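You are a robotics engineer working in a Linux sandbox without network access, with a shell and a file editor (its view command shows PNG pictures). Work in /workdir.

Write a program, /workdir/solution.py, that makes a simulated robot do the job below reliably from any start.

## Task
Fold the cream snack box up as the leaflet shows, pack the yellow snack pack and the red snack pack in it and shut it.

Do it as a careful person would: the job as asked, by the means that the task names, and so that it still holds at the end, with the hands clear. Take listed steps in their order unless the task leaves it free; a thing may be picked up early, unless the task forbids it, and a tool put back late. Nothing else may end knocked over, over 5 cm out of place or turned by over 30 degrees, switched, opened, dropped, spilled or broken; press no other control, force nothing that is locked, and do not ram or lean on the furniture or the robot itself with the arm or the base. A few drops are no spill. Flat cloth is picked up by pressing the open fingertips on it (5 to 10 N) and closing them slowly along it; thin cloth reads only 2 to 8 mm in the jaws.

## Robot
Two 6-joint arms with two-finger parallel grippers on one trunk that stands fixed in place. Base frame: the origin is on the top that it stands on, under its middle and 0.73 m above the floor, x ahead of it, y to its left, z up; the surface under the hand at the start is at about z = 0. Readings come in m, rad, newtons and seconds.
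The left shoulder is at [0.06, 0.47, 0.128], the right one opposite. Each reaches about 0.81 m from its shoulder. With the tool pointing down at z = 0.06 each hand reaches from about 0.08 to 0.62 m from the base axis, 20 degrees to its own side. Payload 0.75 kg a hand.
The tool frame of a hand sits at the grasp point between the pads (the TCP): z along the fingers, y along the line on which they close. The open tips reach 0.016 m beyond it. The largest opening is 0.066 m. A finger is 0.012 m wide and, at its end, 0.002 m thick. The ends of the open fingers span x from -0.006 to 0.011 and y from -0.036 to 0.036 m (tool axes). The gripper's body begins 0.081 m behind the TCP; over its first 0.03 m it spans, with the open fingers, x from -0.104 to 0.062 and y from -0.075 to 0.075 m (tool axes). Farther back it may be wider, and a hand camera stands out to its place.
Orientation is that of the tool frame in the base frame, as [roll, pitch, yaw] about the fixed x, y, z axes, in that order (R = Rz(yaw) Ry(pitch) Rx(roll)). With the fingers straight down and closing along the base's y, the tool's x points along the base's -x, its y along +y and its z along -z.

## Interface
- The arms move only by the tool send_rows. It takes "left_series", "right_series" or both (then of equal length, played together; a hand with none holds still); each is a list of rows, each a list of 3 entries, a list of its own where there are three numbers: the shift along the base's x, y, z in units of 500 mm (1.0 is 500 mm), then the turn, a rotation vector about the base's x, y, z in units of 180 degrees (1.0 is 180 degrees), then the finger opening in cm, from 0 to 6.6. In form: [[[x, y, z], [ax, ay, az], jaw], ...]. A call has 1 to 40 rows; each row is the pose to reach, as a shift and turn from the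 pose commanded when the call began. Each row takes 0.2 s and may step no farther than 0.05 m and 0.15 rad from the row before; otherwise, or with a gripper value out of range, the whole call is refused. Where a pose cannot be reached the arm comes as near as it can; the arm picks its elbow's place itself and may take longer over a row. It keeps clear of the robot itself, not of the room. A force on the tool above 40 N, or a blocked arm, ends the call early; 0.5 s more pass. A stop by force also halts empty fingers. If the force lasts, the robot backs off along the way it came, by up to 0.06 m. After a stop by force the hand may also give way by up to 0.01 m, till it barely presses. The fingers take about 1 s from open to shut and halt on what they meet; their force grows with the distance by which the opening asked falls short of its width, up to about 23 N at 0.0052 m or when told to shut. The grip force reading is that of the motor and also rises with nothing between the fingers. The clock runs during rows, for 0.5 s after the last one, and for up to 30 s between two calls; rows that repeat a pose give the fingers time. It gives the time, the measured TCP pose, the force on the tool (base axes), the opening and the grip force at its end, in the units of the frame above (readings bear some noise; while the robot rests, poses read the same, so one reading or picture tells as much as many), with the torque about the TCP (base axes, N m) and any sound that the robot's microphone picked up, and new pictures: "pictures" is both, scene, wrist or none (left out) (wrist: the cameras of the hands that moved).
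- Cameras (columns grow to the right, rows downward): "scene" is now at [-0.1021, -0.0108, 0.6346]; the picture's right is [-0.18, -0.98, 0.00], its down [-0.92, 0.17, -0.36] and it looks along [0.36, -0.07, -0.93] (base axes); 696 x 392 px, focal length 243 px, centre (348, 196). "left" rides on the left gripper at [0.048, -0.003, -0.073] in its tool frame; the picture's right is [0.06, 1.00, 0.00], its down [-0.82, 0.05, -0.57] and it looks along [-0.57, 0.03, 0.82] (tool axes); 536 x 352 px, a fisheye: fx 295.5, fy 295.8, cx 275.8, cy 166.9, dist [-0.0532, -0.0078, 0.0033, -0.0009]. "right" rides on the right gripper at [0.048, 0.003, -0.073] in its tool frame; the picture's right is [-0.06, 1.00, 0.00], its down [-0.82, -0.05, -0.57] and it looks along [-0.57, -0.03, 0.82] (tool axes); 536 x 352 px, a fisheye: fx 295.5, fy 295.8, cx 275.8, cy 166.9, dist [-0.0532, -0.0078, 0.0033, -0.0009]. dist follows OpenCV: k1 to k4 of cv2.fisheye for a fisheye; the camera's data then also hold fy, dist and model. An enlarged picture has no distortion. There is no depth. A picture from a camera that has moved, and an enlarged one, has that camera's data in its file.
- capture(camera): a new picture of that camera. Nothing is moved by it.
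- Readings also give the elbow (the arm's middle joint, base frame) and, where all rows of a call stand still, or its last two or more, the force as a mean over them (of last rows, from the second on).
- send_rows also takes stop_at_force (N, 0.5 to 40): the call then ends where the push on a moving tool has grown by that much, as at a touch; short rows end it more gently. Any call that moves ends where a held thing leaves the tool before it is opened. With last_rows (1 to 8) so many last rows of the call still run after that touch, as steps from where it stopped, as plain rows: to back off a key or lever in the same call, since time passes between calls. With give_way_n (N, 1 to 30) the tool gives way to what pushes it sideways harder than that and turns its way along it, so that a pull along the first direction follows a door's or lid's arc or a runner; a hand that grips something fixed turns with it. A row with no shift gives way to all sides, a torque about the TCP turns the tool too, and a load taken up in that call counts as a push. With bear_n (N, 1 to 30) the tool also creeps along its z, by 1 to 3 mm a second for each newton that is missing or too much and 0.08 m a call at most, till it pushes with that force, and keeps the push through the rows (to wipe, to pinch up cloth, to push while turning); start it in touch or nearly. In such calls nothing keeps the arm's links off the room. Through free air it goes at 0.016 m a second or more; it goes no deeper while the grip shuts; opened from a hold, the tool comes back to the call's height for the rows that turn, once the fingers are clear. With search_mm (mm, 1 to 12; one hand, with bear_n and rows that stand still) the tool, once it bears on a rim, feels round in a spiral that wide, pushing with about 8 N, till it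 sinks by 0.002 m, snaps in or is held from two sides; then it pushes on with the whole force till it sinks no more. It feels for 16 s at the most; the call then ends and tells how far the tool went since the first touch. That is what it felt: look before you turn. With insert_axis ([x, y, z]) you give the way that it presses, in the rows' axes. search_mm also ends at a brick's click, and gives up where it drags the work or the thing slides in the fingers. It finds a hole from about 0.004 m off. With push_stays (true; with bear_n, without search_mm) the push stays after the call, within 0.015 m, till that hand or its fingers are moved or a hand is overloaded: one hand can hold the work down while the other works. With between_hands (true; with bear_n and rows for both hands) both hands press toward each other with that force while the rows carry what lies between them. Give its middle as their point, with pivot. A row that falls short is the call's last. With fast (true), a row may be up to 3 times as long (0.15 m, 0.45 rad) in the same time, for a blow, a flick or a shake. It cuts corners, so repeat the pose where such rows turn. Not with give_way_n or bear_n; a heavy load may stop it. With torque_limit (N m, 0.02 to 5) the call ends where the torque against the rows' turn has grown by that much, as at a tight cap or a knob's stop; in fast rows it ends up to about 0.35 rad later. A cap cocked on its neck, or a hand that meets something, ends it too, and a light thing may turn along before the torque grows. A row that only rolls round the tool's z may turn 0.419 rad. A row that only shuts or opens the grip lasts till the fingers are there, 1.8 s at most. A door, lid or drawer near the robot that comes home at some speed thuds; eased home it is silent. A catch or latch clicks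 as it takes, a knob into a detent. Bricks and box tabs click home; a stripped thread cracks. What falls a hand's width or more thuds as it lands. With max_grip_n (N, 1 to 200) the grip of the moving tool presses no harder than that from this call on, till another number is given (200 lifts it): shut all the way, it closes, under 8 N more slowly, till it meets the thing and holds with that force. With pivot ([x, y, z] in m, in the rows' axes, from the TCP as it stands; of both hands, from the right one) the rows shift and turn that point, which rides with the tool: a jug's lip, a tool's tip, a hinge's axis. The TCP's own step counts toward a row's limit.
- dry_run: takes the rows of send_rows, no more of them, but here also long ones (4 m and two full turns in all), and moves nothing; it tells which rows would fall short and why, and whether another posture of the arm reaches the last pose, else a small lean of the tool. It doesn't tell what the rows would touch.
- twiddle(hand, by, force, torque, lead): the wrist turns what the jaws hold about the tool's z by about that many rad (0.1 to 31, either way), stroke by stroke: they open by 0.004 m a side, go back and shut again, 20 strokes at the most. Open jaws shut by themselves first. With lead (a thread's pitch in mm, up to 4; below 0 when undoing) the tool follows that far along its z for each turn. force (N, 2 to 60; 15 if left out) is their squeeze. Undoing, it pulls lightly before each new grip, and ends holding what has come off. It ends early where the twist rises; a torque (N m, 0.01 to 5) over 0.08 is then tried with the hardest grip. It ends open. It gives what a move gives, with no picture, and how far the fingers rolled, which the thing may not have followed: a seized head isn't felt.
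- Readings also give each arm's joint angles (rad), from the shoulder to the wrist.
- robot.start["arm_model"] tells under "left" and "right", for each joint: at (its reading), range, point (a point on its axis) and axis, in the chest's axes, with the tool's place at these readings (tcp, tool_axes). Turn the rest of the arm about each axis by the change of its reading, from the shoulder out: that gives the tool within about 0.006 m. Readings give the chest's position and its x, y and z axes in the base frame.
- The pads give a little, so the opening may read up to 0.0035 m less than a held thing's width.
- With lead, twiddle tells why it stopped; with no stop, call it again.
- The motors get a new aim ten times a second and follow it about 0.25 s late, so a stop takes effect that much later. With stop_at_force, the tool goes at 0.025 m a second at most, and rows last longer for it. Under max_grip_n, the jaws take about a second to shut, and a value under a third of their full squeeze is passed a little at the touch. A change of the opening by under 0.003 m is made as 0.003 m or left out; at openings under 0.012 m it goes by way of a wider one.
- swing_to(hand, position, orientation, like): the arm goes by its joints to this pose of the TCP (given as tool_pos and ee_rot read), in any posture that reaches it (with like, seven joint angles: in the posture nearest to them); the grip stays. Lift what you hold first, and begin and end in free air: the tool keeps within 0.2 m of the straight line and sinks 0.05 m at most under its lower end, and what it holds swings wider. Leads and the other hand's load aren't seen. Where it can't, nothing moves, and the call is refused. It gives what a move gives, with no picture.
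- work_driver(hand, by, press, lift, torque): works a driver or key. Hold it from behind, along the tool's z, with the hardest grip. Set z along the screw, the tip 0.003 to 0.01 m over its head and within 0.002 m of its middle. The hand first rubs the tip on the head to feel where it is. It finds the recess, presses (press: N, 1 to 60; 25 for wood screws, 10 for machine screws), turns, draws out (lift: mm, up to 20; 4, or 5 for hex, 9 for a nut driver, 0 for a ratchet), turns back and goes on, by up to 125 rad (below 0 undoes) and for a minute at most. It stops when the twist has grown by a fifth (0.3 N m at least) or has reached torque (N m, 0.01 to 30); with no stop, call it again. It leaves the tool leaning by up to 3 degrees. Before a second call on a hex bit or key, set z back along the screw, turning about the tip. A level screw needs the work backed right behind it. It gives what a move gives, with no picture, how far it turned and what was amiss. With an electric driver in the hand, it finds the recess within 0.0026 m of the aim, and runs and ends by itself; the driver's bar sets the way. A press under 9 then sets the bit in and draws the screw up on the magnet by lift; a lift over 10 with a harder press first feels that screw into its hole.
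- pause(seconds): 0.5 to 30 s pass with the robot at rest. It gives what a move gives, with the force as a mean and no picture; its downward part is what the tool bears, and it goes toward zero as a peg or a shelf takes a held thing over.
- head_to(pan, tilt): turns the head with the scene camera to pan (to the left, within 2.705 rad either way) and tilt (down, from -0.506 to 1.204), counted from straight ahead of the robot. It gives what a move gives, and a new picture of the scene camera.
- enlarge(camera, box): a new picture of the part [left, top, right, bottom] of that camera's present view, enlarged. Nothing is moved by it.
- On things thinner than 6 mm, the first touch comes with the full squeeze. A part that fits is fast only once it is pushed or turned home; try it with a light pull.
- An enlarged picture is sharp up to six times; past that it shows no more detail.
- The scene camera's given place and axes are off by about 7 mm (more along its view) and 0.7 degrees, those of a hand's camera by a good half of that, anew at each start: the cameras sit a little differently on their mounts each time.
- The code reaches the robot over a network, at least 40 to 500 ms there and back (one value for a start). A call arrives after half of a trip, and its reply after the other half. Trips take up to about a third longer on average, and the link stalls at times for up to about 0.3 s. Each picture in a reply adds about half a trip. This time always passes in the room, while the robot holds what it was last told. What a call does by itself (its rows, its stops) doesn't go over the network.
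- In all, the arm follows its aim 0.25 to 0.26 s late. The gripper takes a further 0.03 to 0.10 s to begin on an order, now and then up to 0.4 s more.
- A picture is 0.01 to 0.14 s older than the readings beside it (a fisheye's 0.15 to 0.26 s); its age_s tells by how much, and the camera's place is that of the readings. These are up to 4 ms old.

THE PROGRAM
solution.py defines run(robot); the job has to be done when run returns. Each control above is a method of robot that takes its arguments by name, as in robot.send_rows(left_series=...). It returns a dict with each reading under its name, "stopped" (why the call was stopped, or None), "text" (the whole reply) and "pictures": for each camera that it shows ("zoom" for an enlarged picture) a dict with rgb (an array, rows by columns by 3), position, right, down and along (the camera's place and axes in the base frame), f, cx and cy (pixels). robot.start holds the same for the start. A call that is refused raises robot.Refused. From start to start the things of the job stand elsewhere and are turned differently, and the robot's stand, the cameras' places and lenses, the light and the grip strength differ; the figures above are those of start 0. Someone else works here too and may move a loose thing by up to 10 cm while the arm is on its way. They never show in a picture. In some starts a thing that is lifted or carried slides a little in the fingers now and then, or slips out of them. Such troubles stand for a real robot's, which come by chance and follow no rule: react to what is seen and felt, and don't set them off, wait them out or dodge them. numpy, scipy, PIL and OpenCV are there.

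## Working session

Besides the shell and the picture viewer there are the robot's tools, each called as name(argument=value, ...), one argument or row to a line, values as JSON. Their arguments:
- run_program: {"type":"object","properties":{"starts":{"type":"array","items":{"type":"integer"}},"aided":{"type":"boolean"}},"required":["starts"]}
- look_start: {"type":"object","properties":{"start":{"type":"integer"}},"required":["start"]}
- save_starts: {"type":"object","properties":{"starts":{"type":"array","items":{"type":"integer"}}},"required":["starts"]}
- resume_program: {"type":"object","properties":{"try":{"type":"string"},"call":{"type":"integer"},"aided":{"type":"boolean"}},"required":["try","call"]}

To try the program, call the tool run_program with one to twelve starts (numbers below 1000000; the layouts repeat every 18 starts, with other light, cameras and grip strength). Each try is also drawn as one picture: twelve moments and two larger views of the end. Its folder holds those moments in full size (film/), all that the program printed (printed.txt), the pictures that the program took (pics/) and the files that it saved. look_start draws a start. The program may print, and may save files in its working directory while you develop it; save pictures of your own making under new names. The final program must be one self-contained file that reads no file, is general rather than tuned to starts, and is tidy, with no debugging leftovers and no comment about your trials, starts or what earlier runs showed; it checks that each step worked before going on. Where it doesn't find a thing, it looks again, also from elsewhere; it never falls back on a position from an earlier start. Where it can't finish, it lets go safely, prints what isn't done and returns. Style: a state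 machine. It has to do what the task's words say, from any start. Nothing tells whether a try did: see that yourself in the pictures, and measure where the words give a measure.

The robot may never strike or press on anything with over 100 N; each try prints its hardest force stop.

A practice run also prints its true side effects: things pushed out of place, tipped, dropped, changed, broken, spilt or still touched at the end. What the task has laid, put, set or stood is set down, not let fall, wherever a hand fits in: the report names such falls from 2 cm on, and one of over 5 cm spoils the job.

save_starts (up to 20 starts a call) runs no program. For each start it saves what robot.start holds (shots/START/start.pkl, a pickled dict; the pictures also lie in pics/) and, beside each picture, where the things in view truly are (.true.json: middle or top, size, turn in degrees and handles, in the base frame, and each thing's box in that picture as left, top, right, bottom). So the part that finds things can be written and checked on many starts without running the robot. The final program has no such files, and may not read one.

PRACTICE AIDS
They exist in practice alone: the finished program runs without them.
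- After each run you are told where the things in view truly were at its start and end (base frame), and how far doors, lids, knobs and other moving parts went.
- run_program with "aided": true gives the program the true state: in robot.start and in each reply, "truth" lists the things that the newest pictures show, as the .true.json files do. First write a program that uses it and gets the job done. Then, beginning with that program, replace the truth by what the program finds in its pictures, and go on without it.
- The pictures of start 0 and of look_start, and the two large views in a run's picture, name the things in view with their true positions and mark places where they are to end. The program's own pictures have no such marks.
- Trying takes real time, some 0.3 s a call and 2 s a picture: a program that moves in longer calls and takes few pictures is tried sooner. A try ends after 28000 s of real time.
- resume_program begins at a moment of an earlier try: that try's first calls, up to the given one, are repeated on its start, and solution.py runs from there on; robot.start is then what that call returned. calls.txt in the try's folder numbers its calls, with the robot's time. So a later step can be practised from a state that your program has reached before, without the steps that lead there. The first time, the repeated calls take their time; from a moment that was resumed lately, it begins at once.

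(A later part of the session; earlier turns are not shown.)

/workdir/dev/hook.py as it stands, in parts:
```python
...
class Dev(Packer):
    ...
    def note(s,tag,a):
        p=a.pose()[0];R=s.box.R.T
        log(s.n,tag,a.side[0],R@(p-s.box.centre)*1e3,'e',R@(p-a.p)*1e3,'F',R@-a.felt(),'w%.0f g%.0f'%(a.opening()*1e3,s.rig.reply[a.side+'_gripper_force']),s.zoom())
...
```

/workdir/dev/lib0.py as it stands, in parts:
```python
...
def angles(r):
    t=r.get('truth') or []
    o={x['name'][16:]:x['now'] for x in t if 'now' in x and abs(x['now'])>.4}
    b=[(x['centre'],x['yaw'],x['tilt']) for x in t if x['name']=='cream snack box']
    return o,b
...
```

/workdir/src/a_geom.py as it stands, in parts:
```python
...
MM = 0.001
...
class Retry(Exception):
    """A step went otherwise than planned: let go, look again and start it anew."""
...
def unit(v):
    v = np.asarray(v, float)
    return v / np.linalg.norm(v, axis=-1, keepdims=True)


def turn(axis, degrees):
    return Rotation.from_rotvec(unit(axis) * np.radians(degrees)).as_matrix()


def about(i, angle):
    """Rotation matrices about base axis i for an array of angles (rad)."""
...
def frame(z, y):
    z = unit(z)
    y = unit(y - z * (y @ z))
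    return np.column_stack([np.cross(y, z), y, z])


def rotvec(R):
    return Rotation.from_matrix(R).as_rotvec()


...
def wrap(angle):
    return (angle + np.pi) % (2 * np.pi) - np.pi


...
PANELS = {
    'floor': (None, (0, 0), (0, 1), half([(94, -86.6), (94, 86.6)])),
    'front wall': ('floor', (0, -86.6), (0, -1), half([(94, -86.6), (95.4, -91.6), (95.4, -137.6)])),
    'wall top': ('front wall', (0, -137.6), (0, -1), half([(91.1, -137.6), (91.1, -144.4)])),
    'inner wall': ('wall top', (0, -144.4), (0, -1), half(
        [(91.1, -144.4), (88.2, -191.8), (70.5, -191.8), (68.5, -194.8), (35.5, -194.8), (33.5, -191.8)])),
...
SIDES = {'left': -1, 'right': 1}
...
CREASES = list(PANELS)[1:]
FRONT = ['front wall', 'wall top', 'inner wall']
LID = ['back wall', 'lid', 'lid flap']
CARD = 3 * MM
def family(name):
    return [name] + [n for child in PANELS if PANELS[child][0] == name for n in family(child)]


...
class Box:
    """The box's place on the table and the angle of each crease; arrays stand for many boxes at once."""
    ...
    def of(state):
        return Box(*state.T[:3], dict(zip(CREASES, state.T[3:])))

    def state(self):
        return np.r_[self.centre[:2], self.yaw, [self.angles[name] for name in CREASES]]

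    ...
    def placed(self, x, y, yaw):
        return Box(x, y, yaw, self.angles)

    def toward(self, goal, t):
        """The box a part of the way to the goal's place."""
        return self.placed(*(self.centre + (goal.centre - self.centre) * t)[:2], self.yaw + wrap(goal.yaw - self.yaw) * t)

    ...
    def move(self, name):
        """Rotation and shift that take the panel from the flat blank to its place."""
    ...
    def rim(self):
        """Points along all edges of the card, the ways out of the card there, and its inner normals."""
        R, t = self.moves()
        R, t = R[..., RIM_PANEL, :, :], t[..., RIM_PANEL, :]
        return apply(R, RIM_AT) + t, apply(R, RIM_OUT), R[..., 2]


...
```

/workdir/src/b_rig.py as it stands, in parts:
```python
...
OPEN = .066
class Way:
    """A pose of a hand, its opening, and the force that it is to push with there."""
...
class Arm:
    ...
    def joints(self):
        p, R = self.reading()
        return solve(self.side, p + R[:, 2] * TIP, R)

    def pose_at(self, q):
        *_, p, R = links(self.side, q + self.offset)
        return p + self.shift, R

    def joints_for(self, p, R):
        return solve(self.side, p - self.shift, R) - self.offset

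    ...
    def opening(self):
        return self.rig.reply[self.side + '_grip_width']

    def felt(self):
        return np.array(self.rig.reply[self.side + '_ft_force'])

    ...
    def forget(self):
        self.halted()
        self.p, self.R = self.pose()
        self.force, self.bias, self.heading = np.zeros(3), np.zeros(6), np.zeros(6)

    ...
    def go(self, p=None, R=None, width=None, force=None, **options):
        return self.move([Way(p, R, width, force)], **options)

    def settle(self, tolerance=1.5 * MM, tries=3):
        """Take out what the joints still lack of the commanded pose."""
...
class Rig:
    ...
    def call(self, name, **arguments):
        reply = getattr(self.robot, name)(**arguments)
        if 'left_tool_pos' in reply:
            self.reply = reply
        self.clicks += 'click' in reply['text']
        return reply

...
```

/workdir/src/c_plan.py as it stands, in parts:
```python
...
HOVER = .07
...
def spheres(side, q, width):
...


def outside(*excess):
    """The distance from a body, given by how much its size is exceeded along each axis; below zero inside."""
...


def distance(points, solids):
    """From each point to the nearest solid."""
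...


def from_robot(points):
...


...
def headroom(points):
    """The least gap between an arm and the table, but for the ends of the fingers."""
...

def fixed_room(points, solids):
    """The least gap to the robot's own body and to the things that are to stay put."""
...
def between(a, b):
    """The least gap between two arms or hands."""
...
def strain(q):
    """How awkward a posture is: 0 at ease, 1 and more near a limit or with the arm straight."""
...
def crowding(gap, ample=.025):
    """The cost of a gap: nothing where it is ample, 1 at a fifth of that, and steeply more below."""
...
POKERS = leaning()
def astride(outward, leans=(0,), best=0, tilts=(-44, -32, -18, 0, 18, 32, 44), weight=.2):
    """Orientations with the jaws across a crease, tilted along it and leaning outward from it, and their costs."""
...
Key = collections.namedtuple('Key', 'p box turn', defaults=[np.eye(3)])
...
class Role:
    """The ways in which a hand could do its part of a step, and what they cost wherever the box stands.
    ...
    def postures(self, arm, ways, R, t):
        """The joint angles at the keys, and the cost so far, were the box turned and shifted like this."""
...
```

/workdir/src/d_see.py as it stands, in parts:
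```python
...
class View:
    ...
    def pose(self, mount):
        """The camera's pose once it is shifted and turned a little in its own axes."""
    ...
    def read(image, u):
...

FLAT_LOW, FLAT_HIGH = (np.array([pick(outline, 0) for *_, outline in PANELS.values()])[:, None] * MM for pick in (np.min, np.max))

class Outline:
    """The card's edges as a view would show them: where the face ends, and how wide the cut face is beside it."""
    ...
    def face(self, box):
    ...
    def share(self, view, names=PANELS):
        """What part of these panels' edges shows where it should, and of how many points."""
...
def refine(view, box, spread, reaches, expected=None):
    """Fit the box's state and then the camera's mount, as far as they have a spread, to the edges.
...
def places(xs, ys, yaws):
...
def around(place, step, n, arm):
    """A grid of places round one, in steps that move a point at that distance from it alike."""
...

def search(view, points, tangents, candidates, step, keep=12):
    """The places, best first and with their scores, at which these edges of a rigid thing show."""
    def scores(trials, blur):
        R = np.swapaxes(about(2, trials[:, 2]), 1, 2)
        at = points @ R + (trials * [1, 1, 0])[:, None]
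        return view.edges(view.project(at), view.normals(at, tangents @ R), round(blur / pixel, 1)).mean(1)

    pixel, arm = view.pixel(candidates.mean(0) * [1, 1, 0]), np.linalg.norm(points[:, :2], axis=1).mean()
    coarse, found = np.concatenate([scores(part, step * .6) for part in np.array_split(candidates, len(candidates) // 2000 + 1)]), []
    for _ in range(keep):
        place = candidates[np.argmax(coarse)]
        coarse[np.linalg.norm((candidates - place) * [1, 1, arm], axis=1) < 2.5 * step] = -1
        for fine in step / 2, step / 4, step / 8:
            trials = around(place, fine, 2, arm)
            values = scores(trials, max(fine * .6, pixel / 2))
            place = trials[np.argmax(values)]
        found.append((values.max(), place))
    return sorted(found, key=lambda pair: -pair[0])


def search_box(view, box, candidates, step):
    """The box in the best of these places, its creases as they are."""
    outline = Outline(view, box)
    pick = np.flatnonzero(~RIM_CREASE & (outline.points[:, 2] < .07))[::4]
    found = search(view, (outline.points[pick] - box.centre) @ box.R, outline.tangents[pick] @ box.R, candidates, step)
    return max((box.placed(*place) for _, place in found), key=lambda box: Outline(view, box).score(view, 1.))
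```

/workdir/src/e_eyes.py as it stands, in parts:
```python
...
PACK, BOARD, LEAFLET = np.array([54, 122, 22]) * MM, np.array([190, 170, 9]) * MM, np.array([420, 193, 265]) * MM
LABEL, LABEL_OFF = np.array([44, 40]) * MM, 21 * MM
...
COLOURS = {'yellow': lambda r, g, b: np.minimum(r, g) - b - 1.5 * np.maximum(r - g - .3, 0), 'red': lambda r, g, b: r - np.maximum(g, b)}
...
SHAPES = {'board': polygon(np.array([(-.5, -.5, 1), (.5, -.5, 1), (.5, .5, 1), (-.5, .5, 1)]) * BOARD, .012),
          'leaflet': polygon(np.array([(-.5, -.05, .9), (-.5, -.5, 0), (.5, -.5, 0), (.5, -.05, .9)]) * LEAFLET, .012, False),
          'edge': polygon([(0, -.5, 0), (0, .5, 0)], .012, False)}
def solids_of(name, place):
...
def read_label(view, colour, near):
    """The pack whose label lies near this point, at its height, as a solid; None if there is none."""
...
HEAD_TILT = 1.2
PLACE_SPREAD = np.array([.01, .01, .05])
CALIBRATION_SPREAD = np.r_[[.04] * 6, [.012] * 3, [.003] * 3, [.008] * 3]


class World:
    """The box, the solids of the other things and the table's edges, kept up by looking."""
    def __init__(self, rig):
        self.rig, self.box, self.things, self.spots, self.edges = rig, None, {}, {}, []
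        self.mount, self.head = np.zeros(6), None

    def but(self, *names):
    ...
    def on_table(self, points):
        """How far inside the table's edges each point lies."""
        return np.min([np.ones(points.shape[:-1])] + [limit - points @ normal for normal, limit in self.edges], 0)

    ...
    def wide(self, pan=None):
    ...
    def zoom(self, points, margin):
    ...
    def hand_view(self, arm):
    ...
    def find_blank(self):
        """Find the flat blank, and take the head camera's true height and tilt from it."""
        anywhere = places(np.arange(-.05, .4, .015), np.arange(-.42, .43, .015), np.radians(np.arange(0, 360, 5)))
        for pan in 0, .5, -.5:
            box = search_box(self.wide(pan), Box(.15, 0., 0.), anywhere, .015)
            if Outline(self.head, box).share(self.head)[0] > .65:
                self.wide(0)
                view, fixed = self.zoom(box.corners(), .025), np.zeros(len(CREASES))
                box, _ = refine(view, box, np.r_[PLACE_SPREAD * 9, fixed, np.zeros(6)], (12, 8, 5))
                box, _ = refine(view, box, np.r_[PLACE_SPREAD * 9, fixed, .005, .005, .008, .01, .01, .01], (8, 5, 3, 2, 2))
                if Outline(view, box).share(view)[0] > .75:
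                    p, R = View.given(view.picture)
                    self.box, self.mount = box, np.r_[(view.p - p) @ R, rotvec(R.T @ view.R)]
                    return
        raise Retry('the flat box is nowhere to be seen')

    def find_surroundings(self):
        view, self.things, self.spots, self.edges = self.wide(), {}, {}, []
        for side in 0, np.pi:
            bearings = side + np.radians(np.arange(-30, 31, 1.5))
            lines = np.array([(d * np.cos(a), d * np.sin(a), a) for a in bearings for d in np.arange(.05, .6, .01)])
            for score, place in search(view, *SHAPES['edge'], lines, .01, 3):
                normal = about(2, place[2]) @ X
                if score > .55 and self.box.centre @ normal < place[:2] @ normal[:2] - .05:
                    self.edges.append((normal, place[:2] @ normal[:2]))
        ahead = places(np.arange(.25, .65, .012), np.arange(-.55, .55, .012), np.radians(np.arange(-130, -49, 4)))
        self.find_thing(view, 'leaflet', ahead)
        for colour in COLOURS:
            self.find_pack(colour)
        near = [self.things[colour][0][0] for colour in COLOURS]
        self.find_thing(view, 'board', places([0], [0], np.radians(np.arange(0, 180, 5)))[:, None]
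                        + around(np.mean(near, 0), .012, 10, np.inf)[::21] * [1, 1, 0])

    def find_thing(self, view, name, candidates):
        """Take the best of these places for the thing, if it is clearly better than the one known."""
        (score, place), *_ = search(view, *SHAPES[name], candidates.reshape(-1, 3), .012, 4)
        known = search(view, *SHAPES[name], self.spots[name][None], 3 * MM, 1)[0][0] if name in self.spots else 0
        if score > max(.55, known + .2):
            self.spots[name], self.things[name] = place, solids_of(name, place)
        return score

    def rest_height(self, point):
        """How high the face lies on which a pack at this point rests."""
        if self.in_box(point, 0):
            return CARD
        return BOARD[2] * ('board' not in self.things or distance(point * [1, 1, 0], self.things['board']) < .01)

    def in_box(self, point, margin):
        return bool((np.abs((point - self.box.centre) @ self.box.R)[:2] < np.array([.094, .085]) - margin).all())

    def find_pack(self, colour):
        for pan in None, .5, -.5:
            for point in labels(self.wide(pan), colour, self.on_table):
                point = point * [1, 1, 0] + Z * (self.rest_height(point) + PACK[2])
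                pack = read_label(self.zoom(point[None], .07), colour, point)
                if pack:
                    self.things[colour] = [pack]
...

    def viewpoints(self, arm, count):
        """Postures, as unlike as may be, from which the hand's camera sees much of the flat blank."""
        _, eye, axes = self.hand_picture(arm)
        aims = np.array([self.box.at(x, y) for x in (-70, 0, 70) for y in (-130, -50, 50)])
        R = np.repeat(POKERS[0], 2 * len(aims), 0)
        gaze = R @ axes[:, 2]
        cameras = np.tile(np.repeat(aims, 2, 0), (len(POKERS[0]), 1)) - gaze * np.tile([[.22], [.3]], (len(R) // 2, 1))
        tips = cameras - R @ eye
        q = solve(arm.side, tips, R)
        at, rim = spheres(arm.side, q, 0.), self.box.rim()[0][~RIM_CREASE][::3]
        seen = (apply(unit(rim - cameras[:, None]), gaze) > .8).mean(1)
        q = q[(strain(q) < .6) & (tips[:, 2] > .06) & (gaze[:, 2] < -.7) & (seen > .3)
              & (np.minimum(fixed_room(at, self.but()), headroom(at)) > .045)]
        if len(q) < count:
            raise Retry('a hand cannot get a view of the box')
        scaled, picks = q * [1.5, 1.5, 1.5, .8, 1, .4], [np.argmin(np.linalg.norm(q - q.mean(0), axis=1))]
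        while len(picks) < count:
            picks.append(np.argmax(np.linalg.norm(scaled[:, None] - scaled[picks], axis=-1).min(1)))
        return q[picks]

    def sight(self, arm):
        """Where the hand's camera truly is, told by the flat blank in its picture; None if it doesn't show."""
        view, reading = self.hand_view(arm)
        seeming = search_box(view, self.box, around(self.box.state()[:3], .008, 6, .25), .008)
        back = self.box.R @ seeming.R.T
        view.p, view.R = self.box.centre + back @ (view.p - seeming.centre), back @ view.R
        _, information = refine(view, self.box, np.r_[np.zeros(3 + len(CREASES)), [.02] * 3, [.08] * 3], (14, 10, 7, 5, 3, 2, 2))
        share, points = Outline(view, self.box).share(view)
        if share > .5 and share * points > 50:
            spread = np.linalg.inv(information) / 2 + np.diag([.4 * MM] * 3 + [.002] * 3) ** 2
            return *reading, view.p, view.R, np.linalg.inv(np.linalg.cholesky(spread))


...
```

```bash
cd /workdir; python3 - <<'E'
p='src/e_eyes.py';s=open(p).read()
a=s.index("    def find_surroundings");b=s.index("    def rest_height")
s=s[:a]+'''    def find_surroundings(self):
        view, self.things, self.spots, self.edges = self.wide(), {}, {}, self.edges[:1]
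        lines = np.array([(d * np.cos(a), d * np.sin(a), a) for a in np.radians(np.arange(-18, 19, 1.5)) for d in np.arange(.2, .6, .01)])
        for score, place in search(view, *SHAPES['edge'], lines, .01, 6):
            normal = about(2, place[2]) @ X
            if score > .52 and self.box.centre @ normal < place[:2] @ normal[:2] - .05:
                self.edges.append((normal, place[:2] @ normal[:2]))
        self.find_thing('leaflet', places(np.arange(.25, .65, .012), np.arange(-.55, .55, .012), np.radians(np.arange(-130, -49, 4))))
        for colour in COLOURS:
            self.find_pack(colour)
        x, y, _ = np.mean([self.things[colour][0][0] for colour in COLOURS], 0)
        near = np.arange(-.12, .12, .012)
        self.find_thing('board', places(x + near, y + near, np.radians(np.arange(0, 180, 5))))

    def find_thing(self, name, candidates):
        """Take the best of these places for the thing, if it shows there clearly better than where it was."""
        candidates = candidates[self.on_table(candidates) > .06]
        if len(candidates):
            (score, place), *_ = search(self.head, *SHAPES[name], candidates, .012, 4)
            known = search(self.head, *SHAPES[name], self.spots[name][None], 3 * MM, 1)[0][0] if name in self.spots else 0
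            if score > max(.55, known + .25):
                self.spots[name], self.things[name] = place, solids_of(name, place)

    def nearby(self, view, box):
        """The box where it best fits, should someone have moved it."""
        return search_box(view, box, around(box.state()[:3], .012, 10, .17), .012)

    def look(self, expected=None, wary=True):
        """Bring the box's state up to date; a step may have left its creases as expected or as they were."""
        guesses = [self.box] + ([self.box.bent(expected)] if expected else [])
        self.wide()
        for attempt in range(3):
            view = self.zoom(np.vstack([box.corners() for box in guesses]), .035)
            box = max((fit_box(view, guess, expected or {}) for guess in guesses), key=lambda box: Outline(view, box).score(view))
            if Outline(view, box).share(view)[0] > (.72, .66, .6)[attempt] - .1 * (not wary):
                break
            if not wary:
                return
            guesses = [self.nearby(self.head, guess) for guess in guesses]
            expected = dict.fromkeys(CREASES) if attempt else expected
        else:
            raise Retry('the box is not to be made out')
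        self.box = box
        for name, place in list(self.spots.items()) if wary else []:
            self.find_thing(name, around(place, .012, 9, .2))

    def confirm(self):
        """Make sure, just before touching it, that the box has not been moved."""
        view = self.wide()
        moved = self.nearby(view, self.box)
        if (np.abs(moved.corners(['floor']) - self.box.corners(['floor'])).max() > 5 * MM
                and Outline(view, moved).score(view, .6) > Outline(view, self.box).score(view, .6) + 15):
            self.box = moved
            raise Retry('the box has been moved')

'''+s[b:]
s=s.replace("self.rig, self.box, self.things, self.spots, self.edges = rig, None, {}, {}, []","self.rig, self.box, self.things, self.spots = rig, None, {'unseen': [(Z * .1, np.eye(3), np.array([1, 1, .17]))]}, {}\n        self.edges = [(-X, .065)]  # the robot's foot stands on the table, so it reaches back that far")
s=s.replace("np.min([np.ones(points.shape[:-1])] + [limit - points @ normal for normal, limit in self.edges], 0)","np.min([limit - points @ normal for normal, limit in self.edges], 0)")
s=s.replace("anywhere, .015)","anywhere, .015, 40)")
s=s.replace("if Outline(self.head, box).share(self.head)[0] > .65:","if Outline(self.head, box).share(self.head)[0] > .55:")
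s=s.replace("PLACE_SPREAD = np.array([.01, .01, .05])\n","")
s=s.replace("def viewpoints(self, arm, count):","def viewpoints(self, arm, used, count):")
s=s.replace("""        scaled, picks = q * [1.5, 1.5, 1.5, .8, 1, .4], [np.argmin(np.linalg.norm(q - q.mean(0), axis=1))]
        while len(picks) < count:
            picks.append(np.argmax(np.linalg.norm(scaled[:, None] - scaled[picks], axis=-1).min(1)))
        return q[picks]
""","""        picks = list(used) or [q[np.argmin(np.linalg.norm(q - q.mean(0), axis=1))]]
        while len(picks) < len(used) + count:
            picks.append(q[np.argmax(np.linalg.norm((q[:, None] - picks) * [1.5, 1.5, 1.5, .8, 1, .4], axis=-1).min(1))])
        return picks[len(used):]
""")
s=s.replace("around(self.box.state()[:3], .008, 6, .25), .008)","around(self.box.state()[:3], .008, 6, .25), .008, 5)")
open(p,'w').write(s)
p='src/d_see.py';s=open(p).read()
s=s.replace("def search_box(view, box, candidates, step):","def search_box(view, box, candidates, step, keep=8):").replace("outline.tangents[pick] @ box.R, candidates, step)","outline.tangents[pick] @ box.R, candidates, step, keep)")
s=s.replace("def search(view, points, tangents, candidates, step, keep=12):","def search(view, points, tangents, candidates, step, keep):")
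s+='''

def scan(view, box, ranges):
    """The box with the angles, out of all these, that fit best; card doesn't go through the table."""
    grid = np.array(list(itertools.product(*ranges.values())), float)
    columns = [3 + CREASES.index(name) for name in ranges]
    states = np.tile(box.state(), (len(grid) + 1, 1))
    states[1:, columns] = grid
    scores = -np.minimum(((states - states[0]) / 15) ** 2, 2).sum(1)
    for part in np.array_split(np.arange(len(states)), len(states) // 200 + 1):
        outline = Outline(view, Box.of(states[part]))
        scores[part] += outline.score(view, 1.2 * len(ranges)) - 20 * (outline.points[..., 2].min(1) < -5 * MM)
    return Box.of(states[np.argmax(scores)])


def fit_box(view, guess, loose):
    """The box as the view shows it. The loose creases, and those whose panels don't show as guessed, may be anywhere."""
    box = search_box(view, guess, around(guess.state()[:3], 5 * MM, 4, .15), 5 * MM, 2)
    spread = np.r_[PLACE_SPREAD, [8. if name in loose else 2. for name in CREASES], np.zeros(6)]
    box, _ = refine(view, box, spread, (6, 4, 3))
    for _ in range(2):
        outline, before = Outline(view, box), box
        unclear = [name for name in CREASES for share, points in [outline.share(view, [name])] if share < .55 and points > 4]
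        for ranges in SCANS:
            if set(ranges) & {*loose, *unclear}:
                box = scan(view, box, ranges)
        box, _ = refine(view, box, spread, (4, 3, 2))
        if np.abs(box.state() - before.state()).max() < 1.5:
            break
    return box
'''
s=s.replace("FLAT_LOW, FLAT_HIGH =","""PLACE_SPREAD = np.array([.01, .01, .05])
SCANS = ([{name: range(0, 120, 2)} for name in CREASES if name.endswith('side')]
         + [{'front wall': range(0, 96, 5), 'inner wall': range(-6, 115, 6)}, {'back wall': range(0, 94, 4), 'lid': range(-3, 99, 3)}]
         + [{name: range(-50 if 'ear' in name else -4, 126, 2)} for name in CREASES if not name.endswith('side')])
FLAT_LOW, FLAT_HIGH =""")
open(p,'w').write(s)
E
cat > src/f_hands.py <<'E'


# ---------------------------------------------------------------- what the hands do

PARKED = np.array([0, -.1, 1.4, 0, 1.8, 0])
HOLD_FORCE = 20


def finger(R, width=0., side=None):
    """The four corners of a fingertip from the hand's point, and the edges that rise from them.

    Shut, both fingers count as one; of open ones, that on the given side.
    """
    faces = ((-2 * MM, -.445), (2 * MM, .445))
    if width:
        faces = np.sign(R[:, 1] @ side) * np.array([(width / 2 - .75 * MM, .0875), (width / 2 + 1.25 * MM, .445)])
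    corners = np.array([(x * 6 * MM, y, 0) for x in (1, -1) for y, _ in faces])
    edges = np.array([(x * .36, slope, -1) for x in (1, -1) for _, slope in faces])
    return corners @ R.T, edges @ R.T


def behind_edge(panel, along, tip, outward, depth, short=0.):
    """Where the hand is when its finger, `depth` past the free edge, bears on the panel from outside."""
    corners, edges = tip
    slope = -(edges @ outward) / edges[:, 2]
    i = np.argmax(slope - .02 * corners[:, 2] / MM)
    flank = unit(Z - outward * slope[i])
    down = flank if flank @ panel.inner > 0 else panel.out
    return panel.at(along, panel.high[1] - short, -CARD / 2) - down * depth - corners[i]


def behind_face(panel, along, out, tip):
    """Where the hand is when its fingertip is over this point of the outer face and bears on it."""
    p = panel.at(along, out) - tip[0].mean(0)
    return p + panel.inner * short_of(panel, p, tip)


def short_of(panel, p, tip):
    """How far a finger of the hand at p is from the panel's outer face."""
    corners, edges = tip
    local = ((p + corners + edges * np.arange(0, 70, 2)[:, None, None] * MM).reshape(-1, 3) - panel.origin) @ panel.axes
    over = np.all((local[:, :2] > panel.low) & (local[:, :2] < panel.high), 1)
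    return -local[over if over.any() else slice(4), 2].max() - CARD / 2


def sole(tip):
    """How far the lowest corner of a fingertip lies under the hand's point."""
    return -tip[0][:, 2].min()


def spread_over(items, count):
    return [items[i] for i in np.linspace(0, len(items) - 1, count).astype(int)]


class Hands:
    """Moves that the steps are made of."""

    def __init__(self, world):
        self.world, self.rig = world, world.rig

    def travel(self, arm, goal, width):
        """Take an arm through free air to these joint angles, by the clearest of a few routes."""
        start, other = arm.joints_for(arm.p, arm.R), self.rig.other(arm)
        solids = self.world.but() + (self.world.box.solids() if self.world.box else [])
        beside = spheres(other.side, other.joints() + other.offset, other.width) + other.shift

        def raised(q, by):
            return q - np.array([0, 1, -.3, 0, -.3, 0]) * by

        def path(route):
            return np.vstack([np.linspace(a, b, int(np.abs(b - a).max() / .075) + 2)[1:] for a, b in zip(route, route[1:])])

        def cost(route):
            at = spheres(arm.side, path(route) + arm.offset, max(width, arm.width)) + arm.shift
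            return (crowding(np.minimum.reduce([fixed_room(at, solids), headroom(at), between(at, beside)]), .05) + .01).sum()

        routes = [[start, raised(start, a), raised(goal, b), goal] for a, b in itertools.product((0, .25, .5), repeat=2)]
        routes += [[start, raised(start, a), np.r_[waist, PARKED[1:]], raised(goal, b), goal]
                   for a, b, waist in itertools.product((0, .25), (0, .25), (start[0], goal[0]))]
        arm.bias = np.zeros(6)
        arm.move([Way(*arm.pose_at(q), width, np.zeros(3)) for q in path(min(routes, key=cost))], step=None)

    def hover(self, arm, p, R, width=0., height=HOVER):
        self.travel(arm, arm.joints_for(p + Z * height, R), width)

    def park(self, arm):
        """Put an arm out of the head camera's way, and tell the robot anew where it is to be."""
        if np.abs(arm.joints_for(arm.p, arm.R) - PARKED).max() > 1e-4:
            self.travel(arm, PARKED, arm.width)
            p, R = arm.sent
            self.rig.call('swing_to', hand=arm.side, position=p.tolist(),
                          orientation=Rotation.from_matrix(R).as_euler('xyz').tolist())

    def press(self, arm, p, force, tip=None):
        """Set a fingertip down with the hand over the surface point p; tell how much too high it reads."""
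        p = p + Z * sole(tip or finger(arm.R))
        arm.move([Way(p + Z * 8 * MM), Way(p + Z * 3 * MM), Way(p, force=-Z * force)])
        for _ in range(4):
            if arm.felt()[2] > .6 * force:
                return arm.pose()[0][2] - p[2]
            arm.go(arm.p - Z * 2.5 * MM)
        raise Retry('the fingertips met nothing')

    def lift_off(self, arm, height=HOVER):
        p = arm.pose()[0]
        while height > .01 and strain(arm.joints_for(p + Z * height, arm.R)) > .9:
            height -= .01
        arm.bias = np.zeros(6)
        arm.move([Way(p + Z * 3 * MM, force=np.zeros(3)), Way(p + Z * height)])

    def leave(self, *arms):
        for arm in arms:
            self.lift_off(arm)
        for arm in arms:
            self.park(arm)

    def withdraw(self):
        """Let go of whatever the hands are at, draw them back and park them."""
        low = [arm for arm in self.rig.arms if arm.pose()[0][2] < .24]
        for arm in low:
            arm.forget()
            arm.go(width=min(OPEN, arm.opening() + .016) if arm.opening() > 1.5 * MM else 0.)
            arm.go(arm.p - arm.R[:, 2] * .03)
        self.leave(*low)
        for arm in self.rig.arms:
            self.park(arm)


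class Step(Hands):
    """A piece of work on the box as it now stands: its `roles`, the angles `expected` after it, and how to `play` it."""

    roles, expected = (), None

    def __init__(self, world):
        super().__init__(world)
        self.box = world.box

    @staticmethod
    def jointly(lead, helper):
        return 0.

    def cast(self, R=np.eye(3), t=np.zeros(3), bound=np.inf):
        return cast(self.world, self.roles, R, t, bound, self.jointly)

    def through(self, names, keys, step=5):
        """The box at short steps while the named creases go from their present angles through the keys."""
        keys = np.array([[self.box.angles[name] for name in names], *keys], float)
        rows = [np.linspace(a, b, int(np.abs(b - a).sum() / step) + 2)[1:] for a, b in zip(keys, keys[1:])]
        return [self.box.bent(dict(zip(names, row))) for row in np.vstack([keys[:1], *rows])]

    def held(self, lead, xs, ys, best=(0, 0), weight=.1):
        """The leading role, and that of a hand which holds the floor down at one of these spots."""
        tools, costs = POKERS
        strokes = [((x, y), [Key(self.box.at(x, y, 3), box) for box in lead.boxes], tools,
                    costs + weight * np.hypot(x - best[0], y - best[1]) / 50) for x in xs for y in ys]
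        return lead, Role(strokes, 0., ['floor'])

    def take_up(self, hold, pusher, start, R, width):
        """Bring both hands over their places and hold the floor down."""
        spot = self.box.at(*hold.label, 3)
        self.hover(hold.arm, spot, hold.R)
        self.hover(pusher, start, R, width)
        self.world.confirm()
        self.press(hold.arm, spot, HOLD_FORCE)
E
cat > src/g_fold.py <<'E'


# ---------------------------------------------------------------- folding the tray

HOOK, WIDE = .05, .064


def rests_at(peak):
    """The angle to which a crease springs back."""
    return .63 * (peak - 14)


class Edgewise(Step):
    """A step in which one finger of the open hand works on the free edge of a row of panels."""

    def __init__(self, world, names, short):
        super().__init__(world)
        self.names, self.last, self.short = names, names[-1], short
        self.outward = self.box.R @ np.r_[PANELS[self.last][2], 0]
        self.alongs = (0,) if names == FRONT else (-.04, 0, .04)

    def held_opposite(self, lead):
        x, y = -np.array(PANELS[self.last][2])
        if x:
            return self.held(lead, np.array([-15, 15, 45]) * x, (-45, 0, 45))
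        return self.held(lead, (-35, 0, 35), np.array([-30, 10, 50]) * y, (0, 10 * y))


class Lift(Edgewise):
    """Push a fingertip against the edge of flat card and raise it by friction; `shares` part the bend."""

    def __init__(self, world, shares, angle, push, short=0.):
        super().__init__(world, list(shares), short)
        self.shares, self.angle, self.push = shares, angle, push
        self.expected = {name: share * angle / 3 for name, share in shares.items()}
        boxes = [self.bent(t) for t in (0, angle / 2, angle)]
        strokes = [(along, [Key(box[self.last].at(along, box[self.last].high[1], .002) + self.outward * (gap - HOOK / 2), box)
                            for box, gap in zip(boxes, (.012, 0, 0))], *astride(self.outward, (8, 14), 8)) for along in self.alongs]
        self.roles = self.held_opposite(Role(strokes, HOOK, family(self.names[0])))

    def bent(self, angle):
        return self.box.bent({name: share * angle for name, share in self.shares.items()})

    def play(self, lead, hold):
        pusher, holder, outward, push = lead.arm, hold.arm, self.outward, self.push
        tip = finger(lead.R, HOOK, outward)

        def behind(angle):
            return behind_edge(self.bent(angle)[self.last], lead.label, tip, outward, 0., self.short)

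        start = (behind(0) + outward * 9 * MM) * [1, 1, 0]
        self.take_up(hold, pusher, start, lead.R, HOOK)
        edge = behind(0) * [1, 1, 0] + Z * (sole(tip) + self.press(pusher, start, 6, tip))
        self.rig.move({pusher: [Way(edge + outward * 5 * MM, force=-outward * push / 3 - Z * 4),
                                Way(edge, force=-outward * push * .8 - Z * 3), Way(edge, force=-outward * push - Z * 2)],
                       holder: [Way(force=holder.force + outward * push * t) for t in (.1, .3, .5)]}, step=None)
        self.note('pushed', pusher)
        for part in np.split(np.linspace(0, self.angle, 9)[1:], 2):
            pusher.move([Way(edge + behind(angle) - behind(0), force=-outward * push) for angle in part], step=None)
            self.note('lift', pusher)
        here = pusher.pose()[0]
        self.rig.move({pusher: [Way(here, force=np.zeros(3)), Way(edge + outward * 12 * MM + Z * (here[2] - edge[2]) * .6)],
                       holder: [Way(force=-Z * HOLD_FORCE)]}, step=.01)
        self.leave(pusher, holder)


class Raise(Edgewise):
    """Hook a finger under an edge and carry it up and over through the key angles.

    `pushes` gives the force by the whole bend. With `jam` it goes on with that force where ears are in the way.
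    """

    def __init__(self, world, names, keys, pushes, hold, expected, short=0., jam=0, step=5, edgewise=11):
        super().__init__(world, names, short)
        self.pushes, self.hold, self.jam, self.edgewise = pushes, hold, jam, edgewise
        self.boxes, self.expected = self.through(names, keys, step), expected
        strokes = [(along, [Key(box[self.last].at(along, box[self.last].high[1] - .01) + self.outward * (gap - HOOK / 2), box)
                            for box, gap in zip(spread_over(self.boxes, 4), (.02, .008, .004, 0))],
                    *astride(self.outward, (8, 16) if self.box.angles[names[0]] < 20 else (-4, 6, 16), 12)) for along in self.alongs]
        self.roles = self.held_opposite(Role(strokes, HOOK, family(names[0])))

    def play(self, lead, hold):
        pusher, outward, edge, now = lead.arm, self.outward, self.box[self.last], self.box.bend(self.names)
        tip, rise = finger(lead.R, HOOK, outward), np.zeros(3)
        first = np.clip(edge.at(0, edge.high[1] - self.short, -CARD / 2)[2], 0, 16 * MM)

        def way(box, load=1.):
            panel, bend = box[self.last], box.bend(self.names)
            p = behind_edge(panel, lead.label, tip, outward, np.interp(bend, (45, 75), (first, 16 * MM)), self.short)
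            force = (panel.inner * np.interp(bend, *self.pushes) * np.interp(bend - now, (0, 20), (.25, 1))
                     - panel.out * np.interp(bend, (40, 100), (self.edgewise, 0)))
            return Way(p + rise, force=force * load)

        start = way(self.box).p + outward * 10 * MM
        self.take_up(hold, pusher, start, lead.R, HOOK)
        if first < 14 * MM:
            rise = Z * self.press(pusher, start * [1, 1, 0], 5, tip)
            pusher.go(way(self.box).p + outward * 3 * MM, force=-outward * 6 - Z * 4)
        else:
            pusher.go(start)
        self.note('hooked', pusher)
        for part in np.array_split(self.boxes, 2):
            pusher.move([way(box) for box in part], step=None)
            self.note('raise', pusher)
        last = self.boxes[-1]
        if self.jam:
            goal = way(last)
            pusher.go(force=unit(goal.force) * self.jam)
            for _ in range(10):
                self.note('jam', pusher)
                if (pusher.pose()[0] - goal.p) @ unit(goal.force) > 2 * MM:
                    break
                self.rig.call('pause', seconds=.5)
            pusher.move([goal])
        self.rig.call('pause', seconds=self.hold)
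        self.note('held', pusher)
        pusher.move([way(last.bent({name: last.angles[name] * part for name in self.names}), load)
                     for part, load in np.linspace((1, .6), (.45, 0), 10)], step=None)
        self.leave(pusher, hold.arm)


class Ear(Step):
    """Carry an ear round its upright crease, pushing low so that the side stays as it stands."""

    def __init__(self, world, name, angle):
        super().__init__(world)
        self.name, self.angle, self.expected = name, angle, {name: rests_at(angle)}
        side, end, _ = name.split()
        boxes, strokes = [self.box.bent({name: t}) for t in np.linspace(self.box.angles[name], angle, 4)], []
        for facing in 8, 22:
            outward = unit(-self.box.bent({name: facing})[name].inner * [1, 1, 0])
            keys = [Key(box[name].at(0, .042, -gap) * [1, 1, 0] + Z * .016 - outward * WIDE / 2, box)
                    for box, gap in zip(boxes, (.018, .008, .014, .02))]
            strokes.append((outward, keys, *astride(outward, (0, 8, 16), 4)))
        self.roles = self.held(Role(strokes, WIDE, [name, f'{side} side']), np.array([20, -15, -50]) * SIDES[side],
                               np.array([-40, 5, 50]) * (1 if end == 'front' else -1), weight=.05)

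    def play(self, lead, hold):
        pusher, R, name = lead.arm, lead.R, self.name
        now, tip = self.box.angles[name], finger(R, WIDE, lead.label)

        def way(angle, force):
            panel = self.box.bent({name: angle})[name]
            slant = R[:, 2] @ panel.out / -R[2, 2]
            p = behind_face(panel, -np.sign(panel.along[2]) * 13 * MM, np.clip(.042 + .014 * slant, .03, .05), tip)
            return Way(p + Z * max(0, 11 * MM + sole(tip) - p[2]), force=panel.inner * force)

        start = way(now, 0).p - self.box[name].inner * 12 * MM
        self.take_up(hold, pusher, start, R, WIDE)
        pusher.go(start)
        pusher.move([way(t, np.interp(t, (now, now + 20, self.angle + 1), (0, 1.5, 4.5))) for t in np.linspace(now, self.angle, 21)], step=None)
        self.rig.call('pause', seconds=5)
        self.note('held', pusher)
        pusher.move([way(t, 0) for t in np.linspace(self.angle, 60, 10)], step=None)
        self.leave(pusher, hold.arm)


class Roll(Step):
    """Push the inner wall over with one finger, catch the front wall with the other, and pinch till the tabs click."""

    expected = dict(zip(FRONT, (89.5, 80, 99)))

    def __init__(self, world):
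        super().__init__(world)
        self.outward, now = -self.box.R @ Y, [0, self.box.angles['wall top'], self.box.angles['inner wall']]
        self.boxes = self.through(FRONT, np.maximum([(91, 20, 18), (90, 75, 20), (90, 90, 30), (90, 90, 62)], now), 8)
        self.leans = [turn(self.box.R @ X, np.interp(box.bend(FRONT), (185, 212, 240), (18, 0, -17))) for box in self.boxes]
        keys = [Key(box['inner wall'].at(0, .032, -.004) + lean @ self.outward * half, box, lean)
                for box, lean, half in zip(spread_over(self.boxes, 4), spread_over(self.leans, 4), (.042, .028, .022, .016))]
        keys.append(Key(self.box.at(0, -83, 14), self.box.bent(self.expected), turn(self.box.R @ X, -10)))
        self.roles = self.held(Role([(None, keys, *astride(self.outward))], .04, FRONT + ['left front ear', 'right front ear', 'floor']),
                               (-40, 0, 40), (20, 55), (0, 40))

    def play(self, lead, hold):
        pusher, upright, outward, ways = lead.arm, lead.R, self.outward, []
        for box, lean in zip(self.boxes, self.leans):
            R, inner, bend, width = lean @ upright, box['inner wall'], box.bend(FRONT), .056
            reach = np.interp(bend, (190, 240), (.035, .041))
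            for _ in range(3 if bend > 170 else 0):
                p = behind_face(inner, 0, reach, finger(R, width, -outward))
                width -= short_of(box['front wall'], p, finger(R, width, outward))
            width = min(.056, width + np.interp(bend, (170, 200), (.016, 0)))
            force = inner.inner * np.interp(bend, (90, 140, 185, 205), (1, 6, 7, 0)) - Z * np.interp(bend, (185, 205, 245), (0, 8, 11))
            ways.append(Way(behind_face(inner, 0, reach, finger(R, width, -outward)), R, width, force))
        start = ways[0].p + outward * 12 * MM
        self.take_up(hold, pusher, start, ways[0].R, .056)
        pusher.go(start)
        pusher.move(ways, step=None)
        self.note('roll', pusher)
        pusher.settle()
        clicks, pusher.bias = self.rig.clicks, np.zeros(6)
        pusher.go(pusher.pose()[0], force=-Z * 3)
        self.note('eased', pusher)
        pusher.go(width=0.)
        self.rig.call('pause', seconds=1)
        self.note('pinch', pusher)
        for lean in 10, 15:
            if self.rig.clicks == clicks:
                pusher.go(pusher.pose()[0] + outward * 2 * MM, upright, force=-Z * 3)
                pusher.go(pusher.pose()[0], force=-Z * 12)
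                pusher.go(pusher.pose()[0], turn(self.box.R @ X, -lean) @ upright, force=-Z * 10)
                self.note('rocked', pusher)
        pusher.go(force=np.zeros(3), width=.03)
        self.leave(pusher, hold.arm)
E
cat > src/h_lid.py <<'E'


# ---------------------------------------------------------------- the lid's wings and flap

# The stages of a crimp: the wing's angle, the slant of the jaws to the lid, how far in the rear finger
# bears (mm), how far it leans the lid, and the push along the lid (N).
CRIMP = ((0, 48, 20, 0, 0), (0, 48, 23, 5, 0), (0, 48, 34, 5, 1), (80, 52, 43, 5, 3), (90, 55, 50, 5, 5), (100, 55, 59, 5, 6),
         (112, 61, 58, 5, 3), (130, 71, 57, 5, 2), (150, 81, 55, 5, 2), (168, 86, 53, 5, 1))


def endwise(outward, normal, end, tilts, best):
    """Orientations with the jaws on either face, pointing at a crease or tilted towards its end, and their costs."""
    ways = np.array(list(itertools.product((1, -1), tilts)), float)
    tools = [frame(-outward * np.cos(t) - end * np.sin(t), normal * flip) for flip, t in zip(ways[:, 0], np.radians(ways[:, 1]))]
    return np.array(tools), .01 * np.abs(np.abs(ways[:, 1]) - best)


class Twist(Step):
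    """Take a wing or the flap between the fingers and turn it about its crease."""

    def __init__(self, world, name, angle):
        super().__init__(world)
        self.name, self.angle, panel, up = name, angle, self.box[name], self.box['lid'].out
        self.rest = rests_at(angle - 12) if angle > self.box.angles[name] else self.box.angles[name] * .8
        self.expected = {name: self.rest, 'back wall': self.box.angles['back wall'] * (.7 if name == 'lid flap' else 1)}
        end, tilts, along = (panel.along, (-36, -18, 0, 18, 36), 0.) if name == 'lid flap' else (up, (35, 50, 62, 74), np.sign(panel.along @ up) * .04)
        keys = [Key(panel.at(along, .06) + up * .03 * (name != 'lid flap'), self.box)] + [
            Key(box[name].at(along, .016), box, R) for box, R in map(self.swung, np.linspace(self.box.angles[name], angle, 4))]
        self.roles = self.held(Role([(along, keys, *endwise(panel.out, panel.inner, end, tilts, 0))], .02, ['lid', name]),
                               (-50, 0, 50), (-50, 0, 40), weight=.05)

    def swung(self, angle):
        """The box with the panel at this angle, and the turn that takes it there; the lid goes back as the flap bends."""
        name = self.name
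        back = min(max(angle - self.box.angles[name], 0) * .16 * (name == 'lid flap'), max(self.box.angles['back wall'] - 15, 0))
        box = self.box.bent({name: angle, 'back wall': self.box.angles['back wall'] - back})
        return box, box[name].axes @ self.box[name].axes.T

    def play(self, lead, hold):
        pusher, now = lead.arm, self.box.angles[self.name]

        def way(angle, width, back=0.):
            box, rotation = self.swung(angle)
            return Way(box[self.name].at(lead.label, .014) - rotation @ lead.R[:, 2] * back, rotation @ lead.R, width)

        self.take_up(hold, pusher, way(now, 0, .06).p, lead.R, .04)
        pusher.move([way(now, .04, .06), way(now, .04), way(now, .006)])
        pusher.move([way(angle, .006) for angle in np.linspace(now, self.angle, 25)], step=None)
        self.rig.call('pause', seconds=4)
        self.note('twisted', pusher)
        pusher.go(width=.016)
        pusher.move([way(angle, .016) for angle in np.linspace(self.angle, self.rest, 8)] + [way(self.rest, .03), way(self.rest, .03, .06)])
        self.leave(pusher, hold.arm)


class Crimp(Step):
    """With one finger behind the lid, wedge a standing wing over with the other; then roll on and pinch."""

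    def __init__(self, world, name, narrowest):
        super().__init__(world)
        self.name, self.narrowest, self.expected = name, narrowest, {name: 95}
        flat, up = self.box.bent({name: 0})[name], self.box['lid'].out
        strokes = [(along, [self.stages(along)[i][0] for i in (0, 2, 4, 6, 8, 10)], *endwise(-flat.inner, flat.out, up, (0, 20, 35, 50, 60), 30))
                   for along in (0., np.sign(flat.along @ up) * .025)]
        self.roles = self.held(Role(strokes, OPEN, ['lid', name]), (-50, 0, 50), (-30, 20, 55), (0, 55), .2)

    def stages(self, along):
        """For the approach and each stage: the key, the opening of the jaws and their push."""
        stages, name, now = [], self.name, self.box.angles[self.name]
        for angle, slant, reach, lean, push in CRIMP:
            slant -= np.clip(64 - now, 0, 10) * (angle < 90)
            box = self.box.bent({'back wall': self.box.angles['back wall'] + lean, 'lid': self.box.angles['lid'] + lean / 2})
            flat, bent = box.bent({name: 0})[name], box.bent({name: max(angle, now)})
            rotation = turn(flat.along, slant) @ box.move('lid')[0] @ self.box.move('lid')[0].T
            line, behind = turn(flat.along, slant) @ flat.out, flat.at(along, -reach * MM, -CARD / 2)
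            width = OPEN if angle <= 100 else (bent[name].at(along, flat.high[1], -CARD / 2) - behind) @ line
            stages.append((Key(behind + line * width / 2, bent, rotation), width, -flat.out * push))
        first = stages[0][0]
        return [(first._replace(p=first.p - first.turn @ self.box['lid'].inner * .035), OPEN, np.zeros(3))] + stages

    def play(self, lead, hold):
        pusher, holder = lead.arm, hold.arm
        start, *ways = (Way(key.p, key.turn @ lead.R, width if width == OPEN else max(width - 7 * MM, self.narrowest), force)
                        for key, width, force in self.stages(lead.label))
        self.take_up(hold, pusher, start.p, start.R, OPEN)
        pusher.move([start])
        for way in ways:
            self.rig.move({pusher: [way], holder: [Way(force=-Z * 25 - way.force * [1, 1, 0] * .8)]}, step=.004)
            self.note('crimp', pusher)
        self.rig.call('pause', seconds=4)
        self.rig.move({pusher: [Way(force=np.zeros(3))], holder: [Way(force=-Z * HOLD_FORCE)]})
        pusher.move([Way(ways[5].p, ways[5].R, OPEN), ways[0], start], step=.01)
        self.leave(pusher, holder)
E
cat > src/i_shut.py <<'E'


# ---------------------------------------------------------------- packing and shutting

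CARRY_HEIGHT, TUCK_WIDTH = .085, .043


class Pack(Step):
    """Take a pack by its width and lay it lengthwise in the box, x mm from the middle."""

    def __init__(self, world, colour, xs):
        super().__init__(world)
        self.colour, (centre, axes, _) = colour, world.things[colour][0]
        least, strokes = np.degrees(wrap(2 * (self.box.yaw - np.arctan2(axes[1, 0], axes[0, 0]))) / 2), []
        tools, costs = astride(axes[:, 0], tilts=(-32, -18, 0, 18, 32), weight=.8)
        for x, angle in itertools.product(xs, (least, least - 180, least + 180)):
            keys = self.keys(centre, x, angle)
            strokes.append(((x, angle), keys, tools, costs + abs(angle) / 900))
        self.roles = Role(strokes, PACK[0], ['floor', 'left side', 'right side'], ['board', *COLOURS]),

    def keys(self, centre, x, angle):
        grip, goal = centre - Z * 2 * MM, self.box.at(x, 10, 12)
        return ([Key(grip, self.box)] + [Key((grip + (goal - grip) * t) * [1, 1, 0] + Z * CARRY_HEIGHT, self.box, turn(Z, angle * t))
                                         for t in np.linspace(0, 1, 5)] + [Key(goal, self.box, turn(Z, angle))])

    def play(self, lead):
        (x, angle), arm, (centre, axes, _) = lead.label, lead.arm, self.world.things[self.colour][0]
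        self.hover(arm, centre, lead.R, OPEN, .045)
        arm.settle()
        seen = read_label(self.world.hand_view(arm)[0], self.colour, centre + axes @ [0, -LABEL_OFF, PACK[2] / 2])
        turned = np.degrees(rotvec(seen[1] @ axes.T)[2]) if seen else 0
        if not seen or np.linalg.norm(seen[0] - centre) > .015 or abs(turned) > 10:
            raise Retry(f'the {self.colour} snack pack is not where it was')
        self.note('seen %s %.1f' % ((seen[0] - centre) * 1e3, turned), arm)
        grip, *carried, laid = (Way(key.p, key.turn @ turn(Z, turned) @ lead.R) for key in self.keys(seen[0], x, angle - turned))
        arm.go(grip.p + Z * .025, grip.R)
        arm.settle(MM)
        arm.go(grip.p)
        arm.go(width=0., max_grip_n=14)
        if abs(arm.opening() - PACK[0]) > 6 * MM:
            raise Retry(f'the {self.colour} snack pack is not between the fingers')
        arm.bias = np.zeros(6)
        arm.move(carried, step=.03, carrying=True)
        arm.settle()
        self.note('over', arm)
        arm.move([Way(laid.p + Z * 8 * MM), Way(laid.p, force=-Z * 3)], carrying=True)
        arm.go(width=.062, force=np.zeros(3), max_grip_n=200)
        self.leave(arm)


class Shut(Step):
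    """One hand lowers the lid and then backs the box; the other holds it first, and then tucks the flap in."""

    expected = dict(zip(LID, (88, 92, 87)))

    def __init__(self, world):
        super().__init__(world)
        now, back = self.box.angles['lid'], self.box.R @ Y
        self.boxes = self.through(LID[:2], np.maximum([(66, 30), (84, 39), (90, 46), (90, 56)], (0, now)), 6)
        self.leans = [turn(self.box.R @ X, -np.interp(box.bend(LID[:2]), (60, 135), (56, 40))) for box in self.boxes]
        self.early = sum(box.angles['lid'] <= max(46, now) + .01 for box in self.boxes)
        pokers = np.array([turn(back, tilt) @ turn(Z, roll) @ frame(-Z, back) for tilt in (0, -20, 20) for roll in range(0, 360, 30)])
        keys = [Key(behind_face(box['lid'], 0, .085, finger(lean @ pokers[0])) - box['lid'].inner * .004, box, lean)
                for i in (0, self.early // 2, self.early - 1, -1) for box, lean in [(self.boxes[i], self.leans[i])]]
        tucks = [key for key, *_ in self.tucking(self.box)]
        keys = [keys[0]._replace(p=self.clear_behind(keys[0].p)), *keys[1:], Key(self.box.at(0, 100, 30), tucks[4].box, self.leans[-1])]
        pinches = []
        for side, sign in SIDES.items():
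            tools, costs = astride(self.box.R @ X * sign, tilts=(-44, -32, 32, 44), weight=0)
            fit = (tools[:, 2, 0] > 0) & (tools[..., 2] @ back > 0)
            pinches.append((side, [Key(self.box.at(94 * sign, -38, 30), key.box) for key in keys[:3]], tools[fit], costs[fit]))
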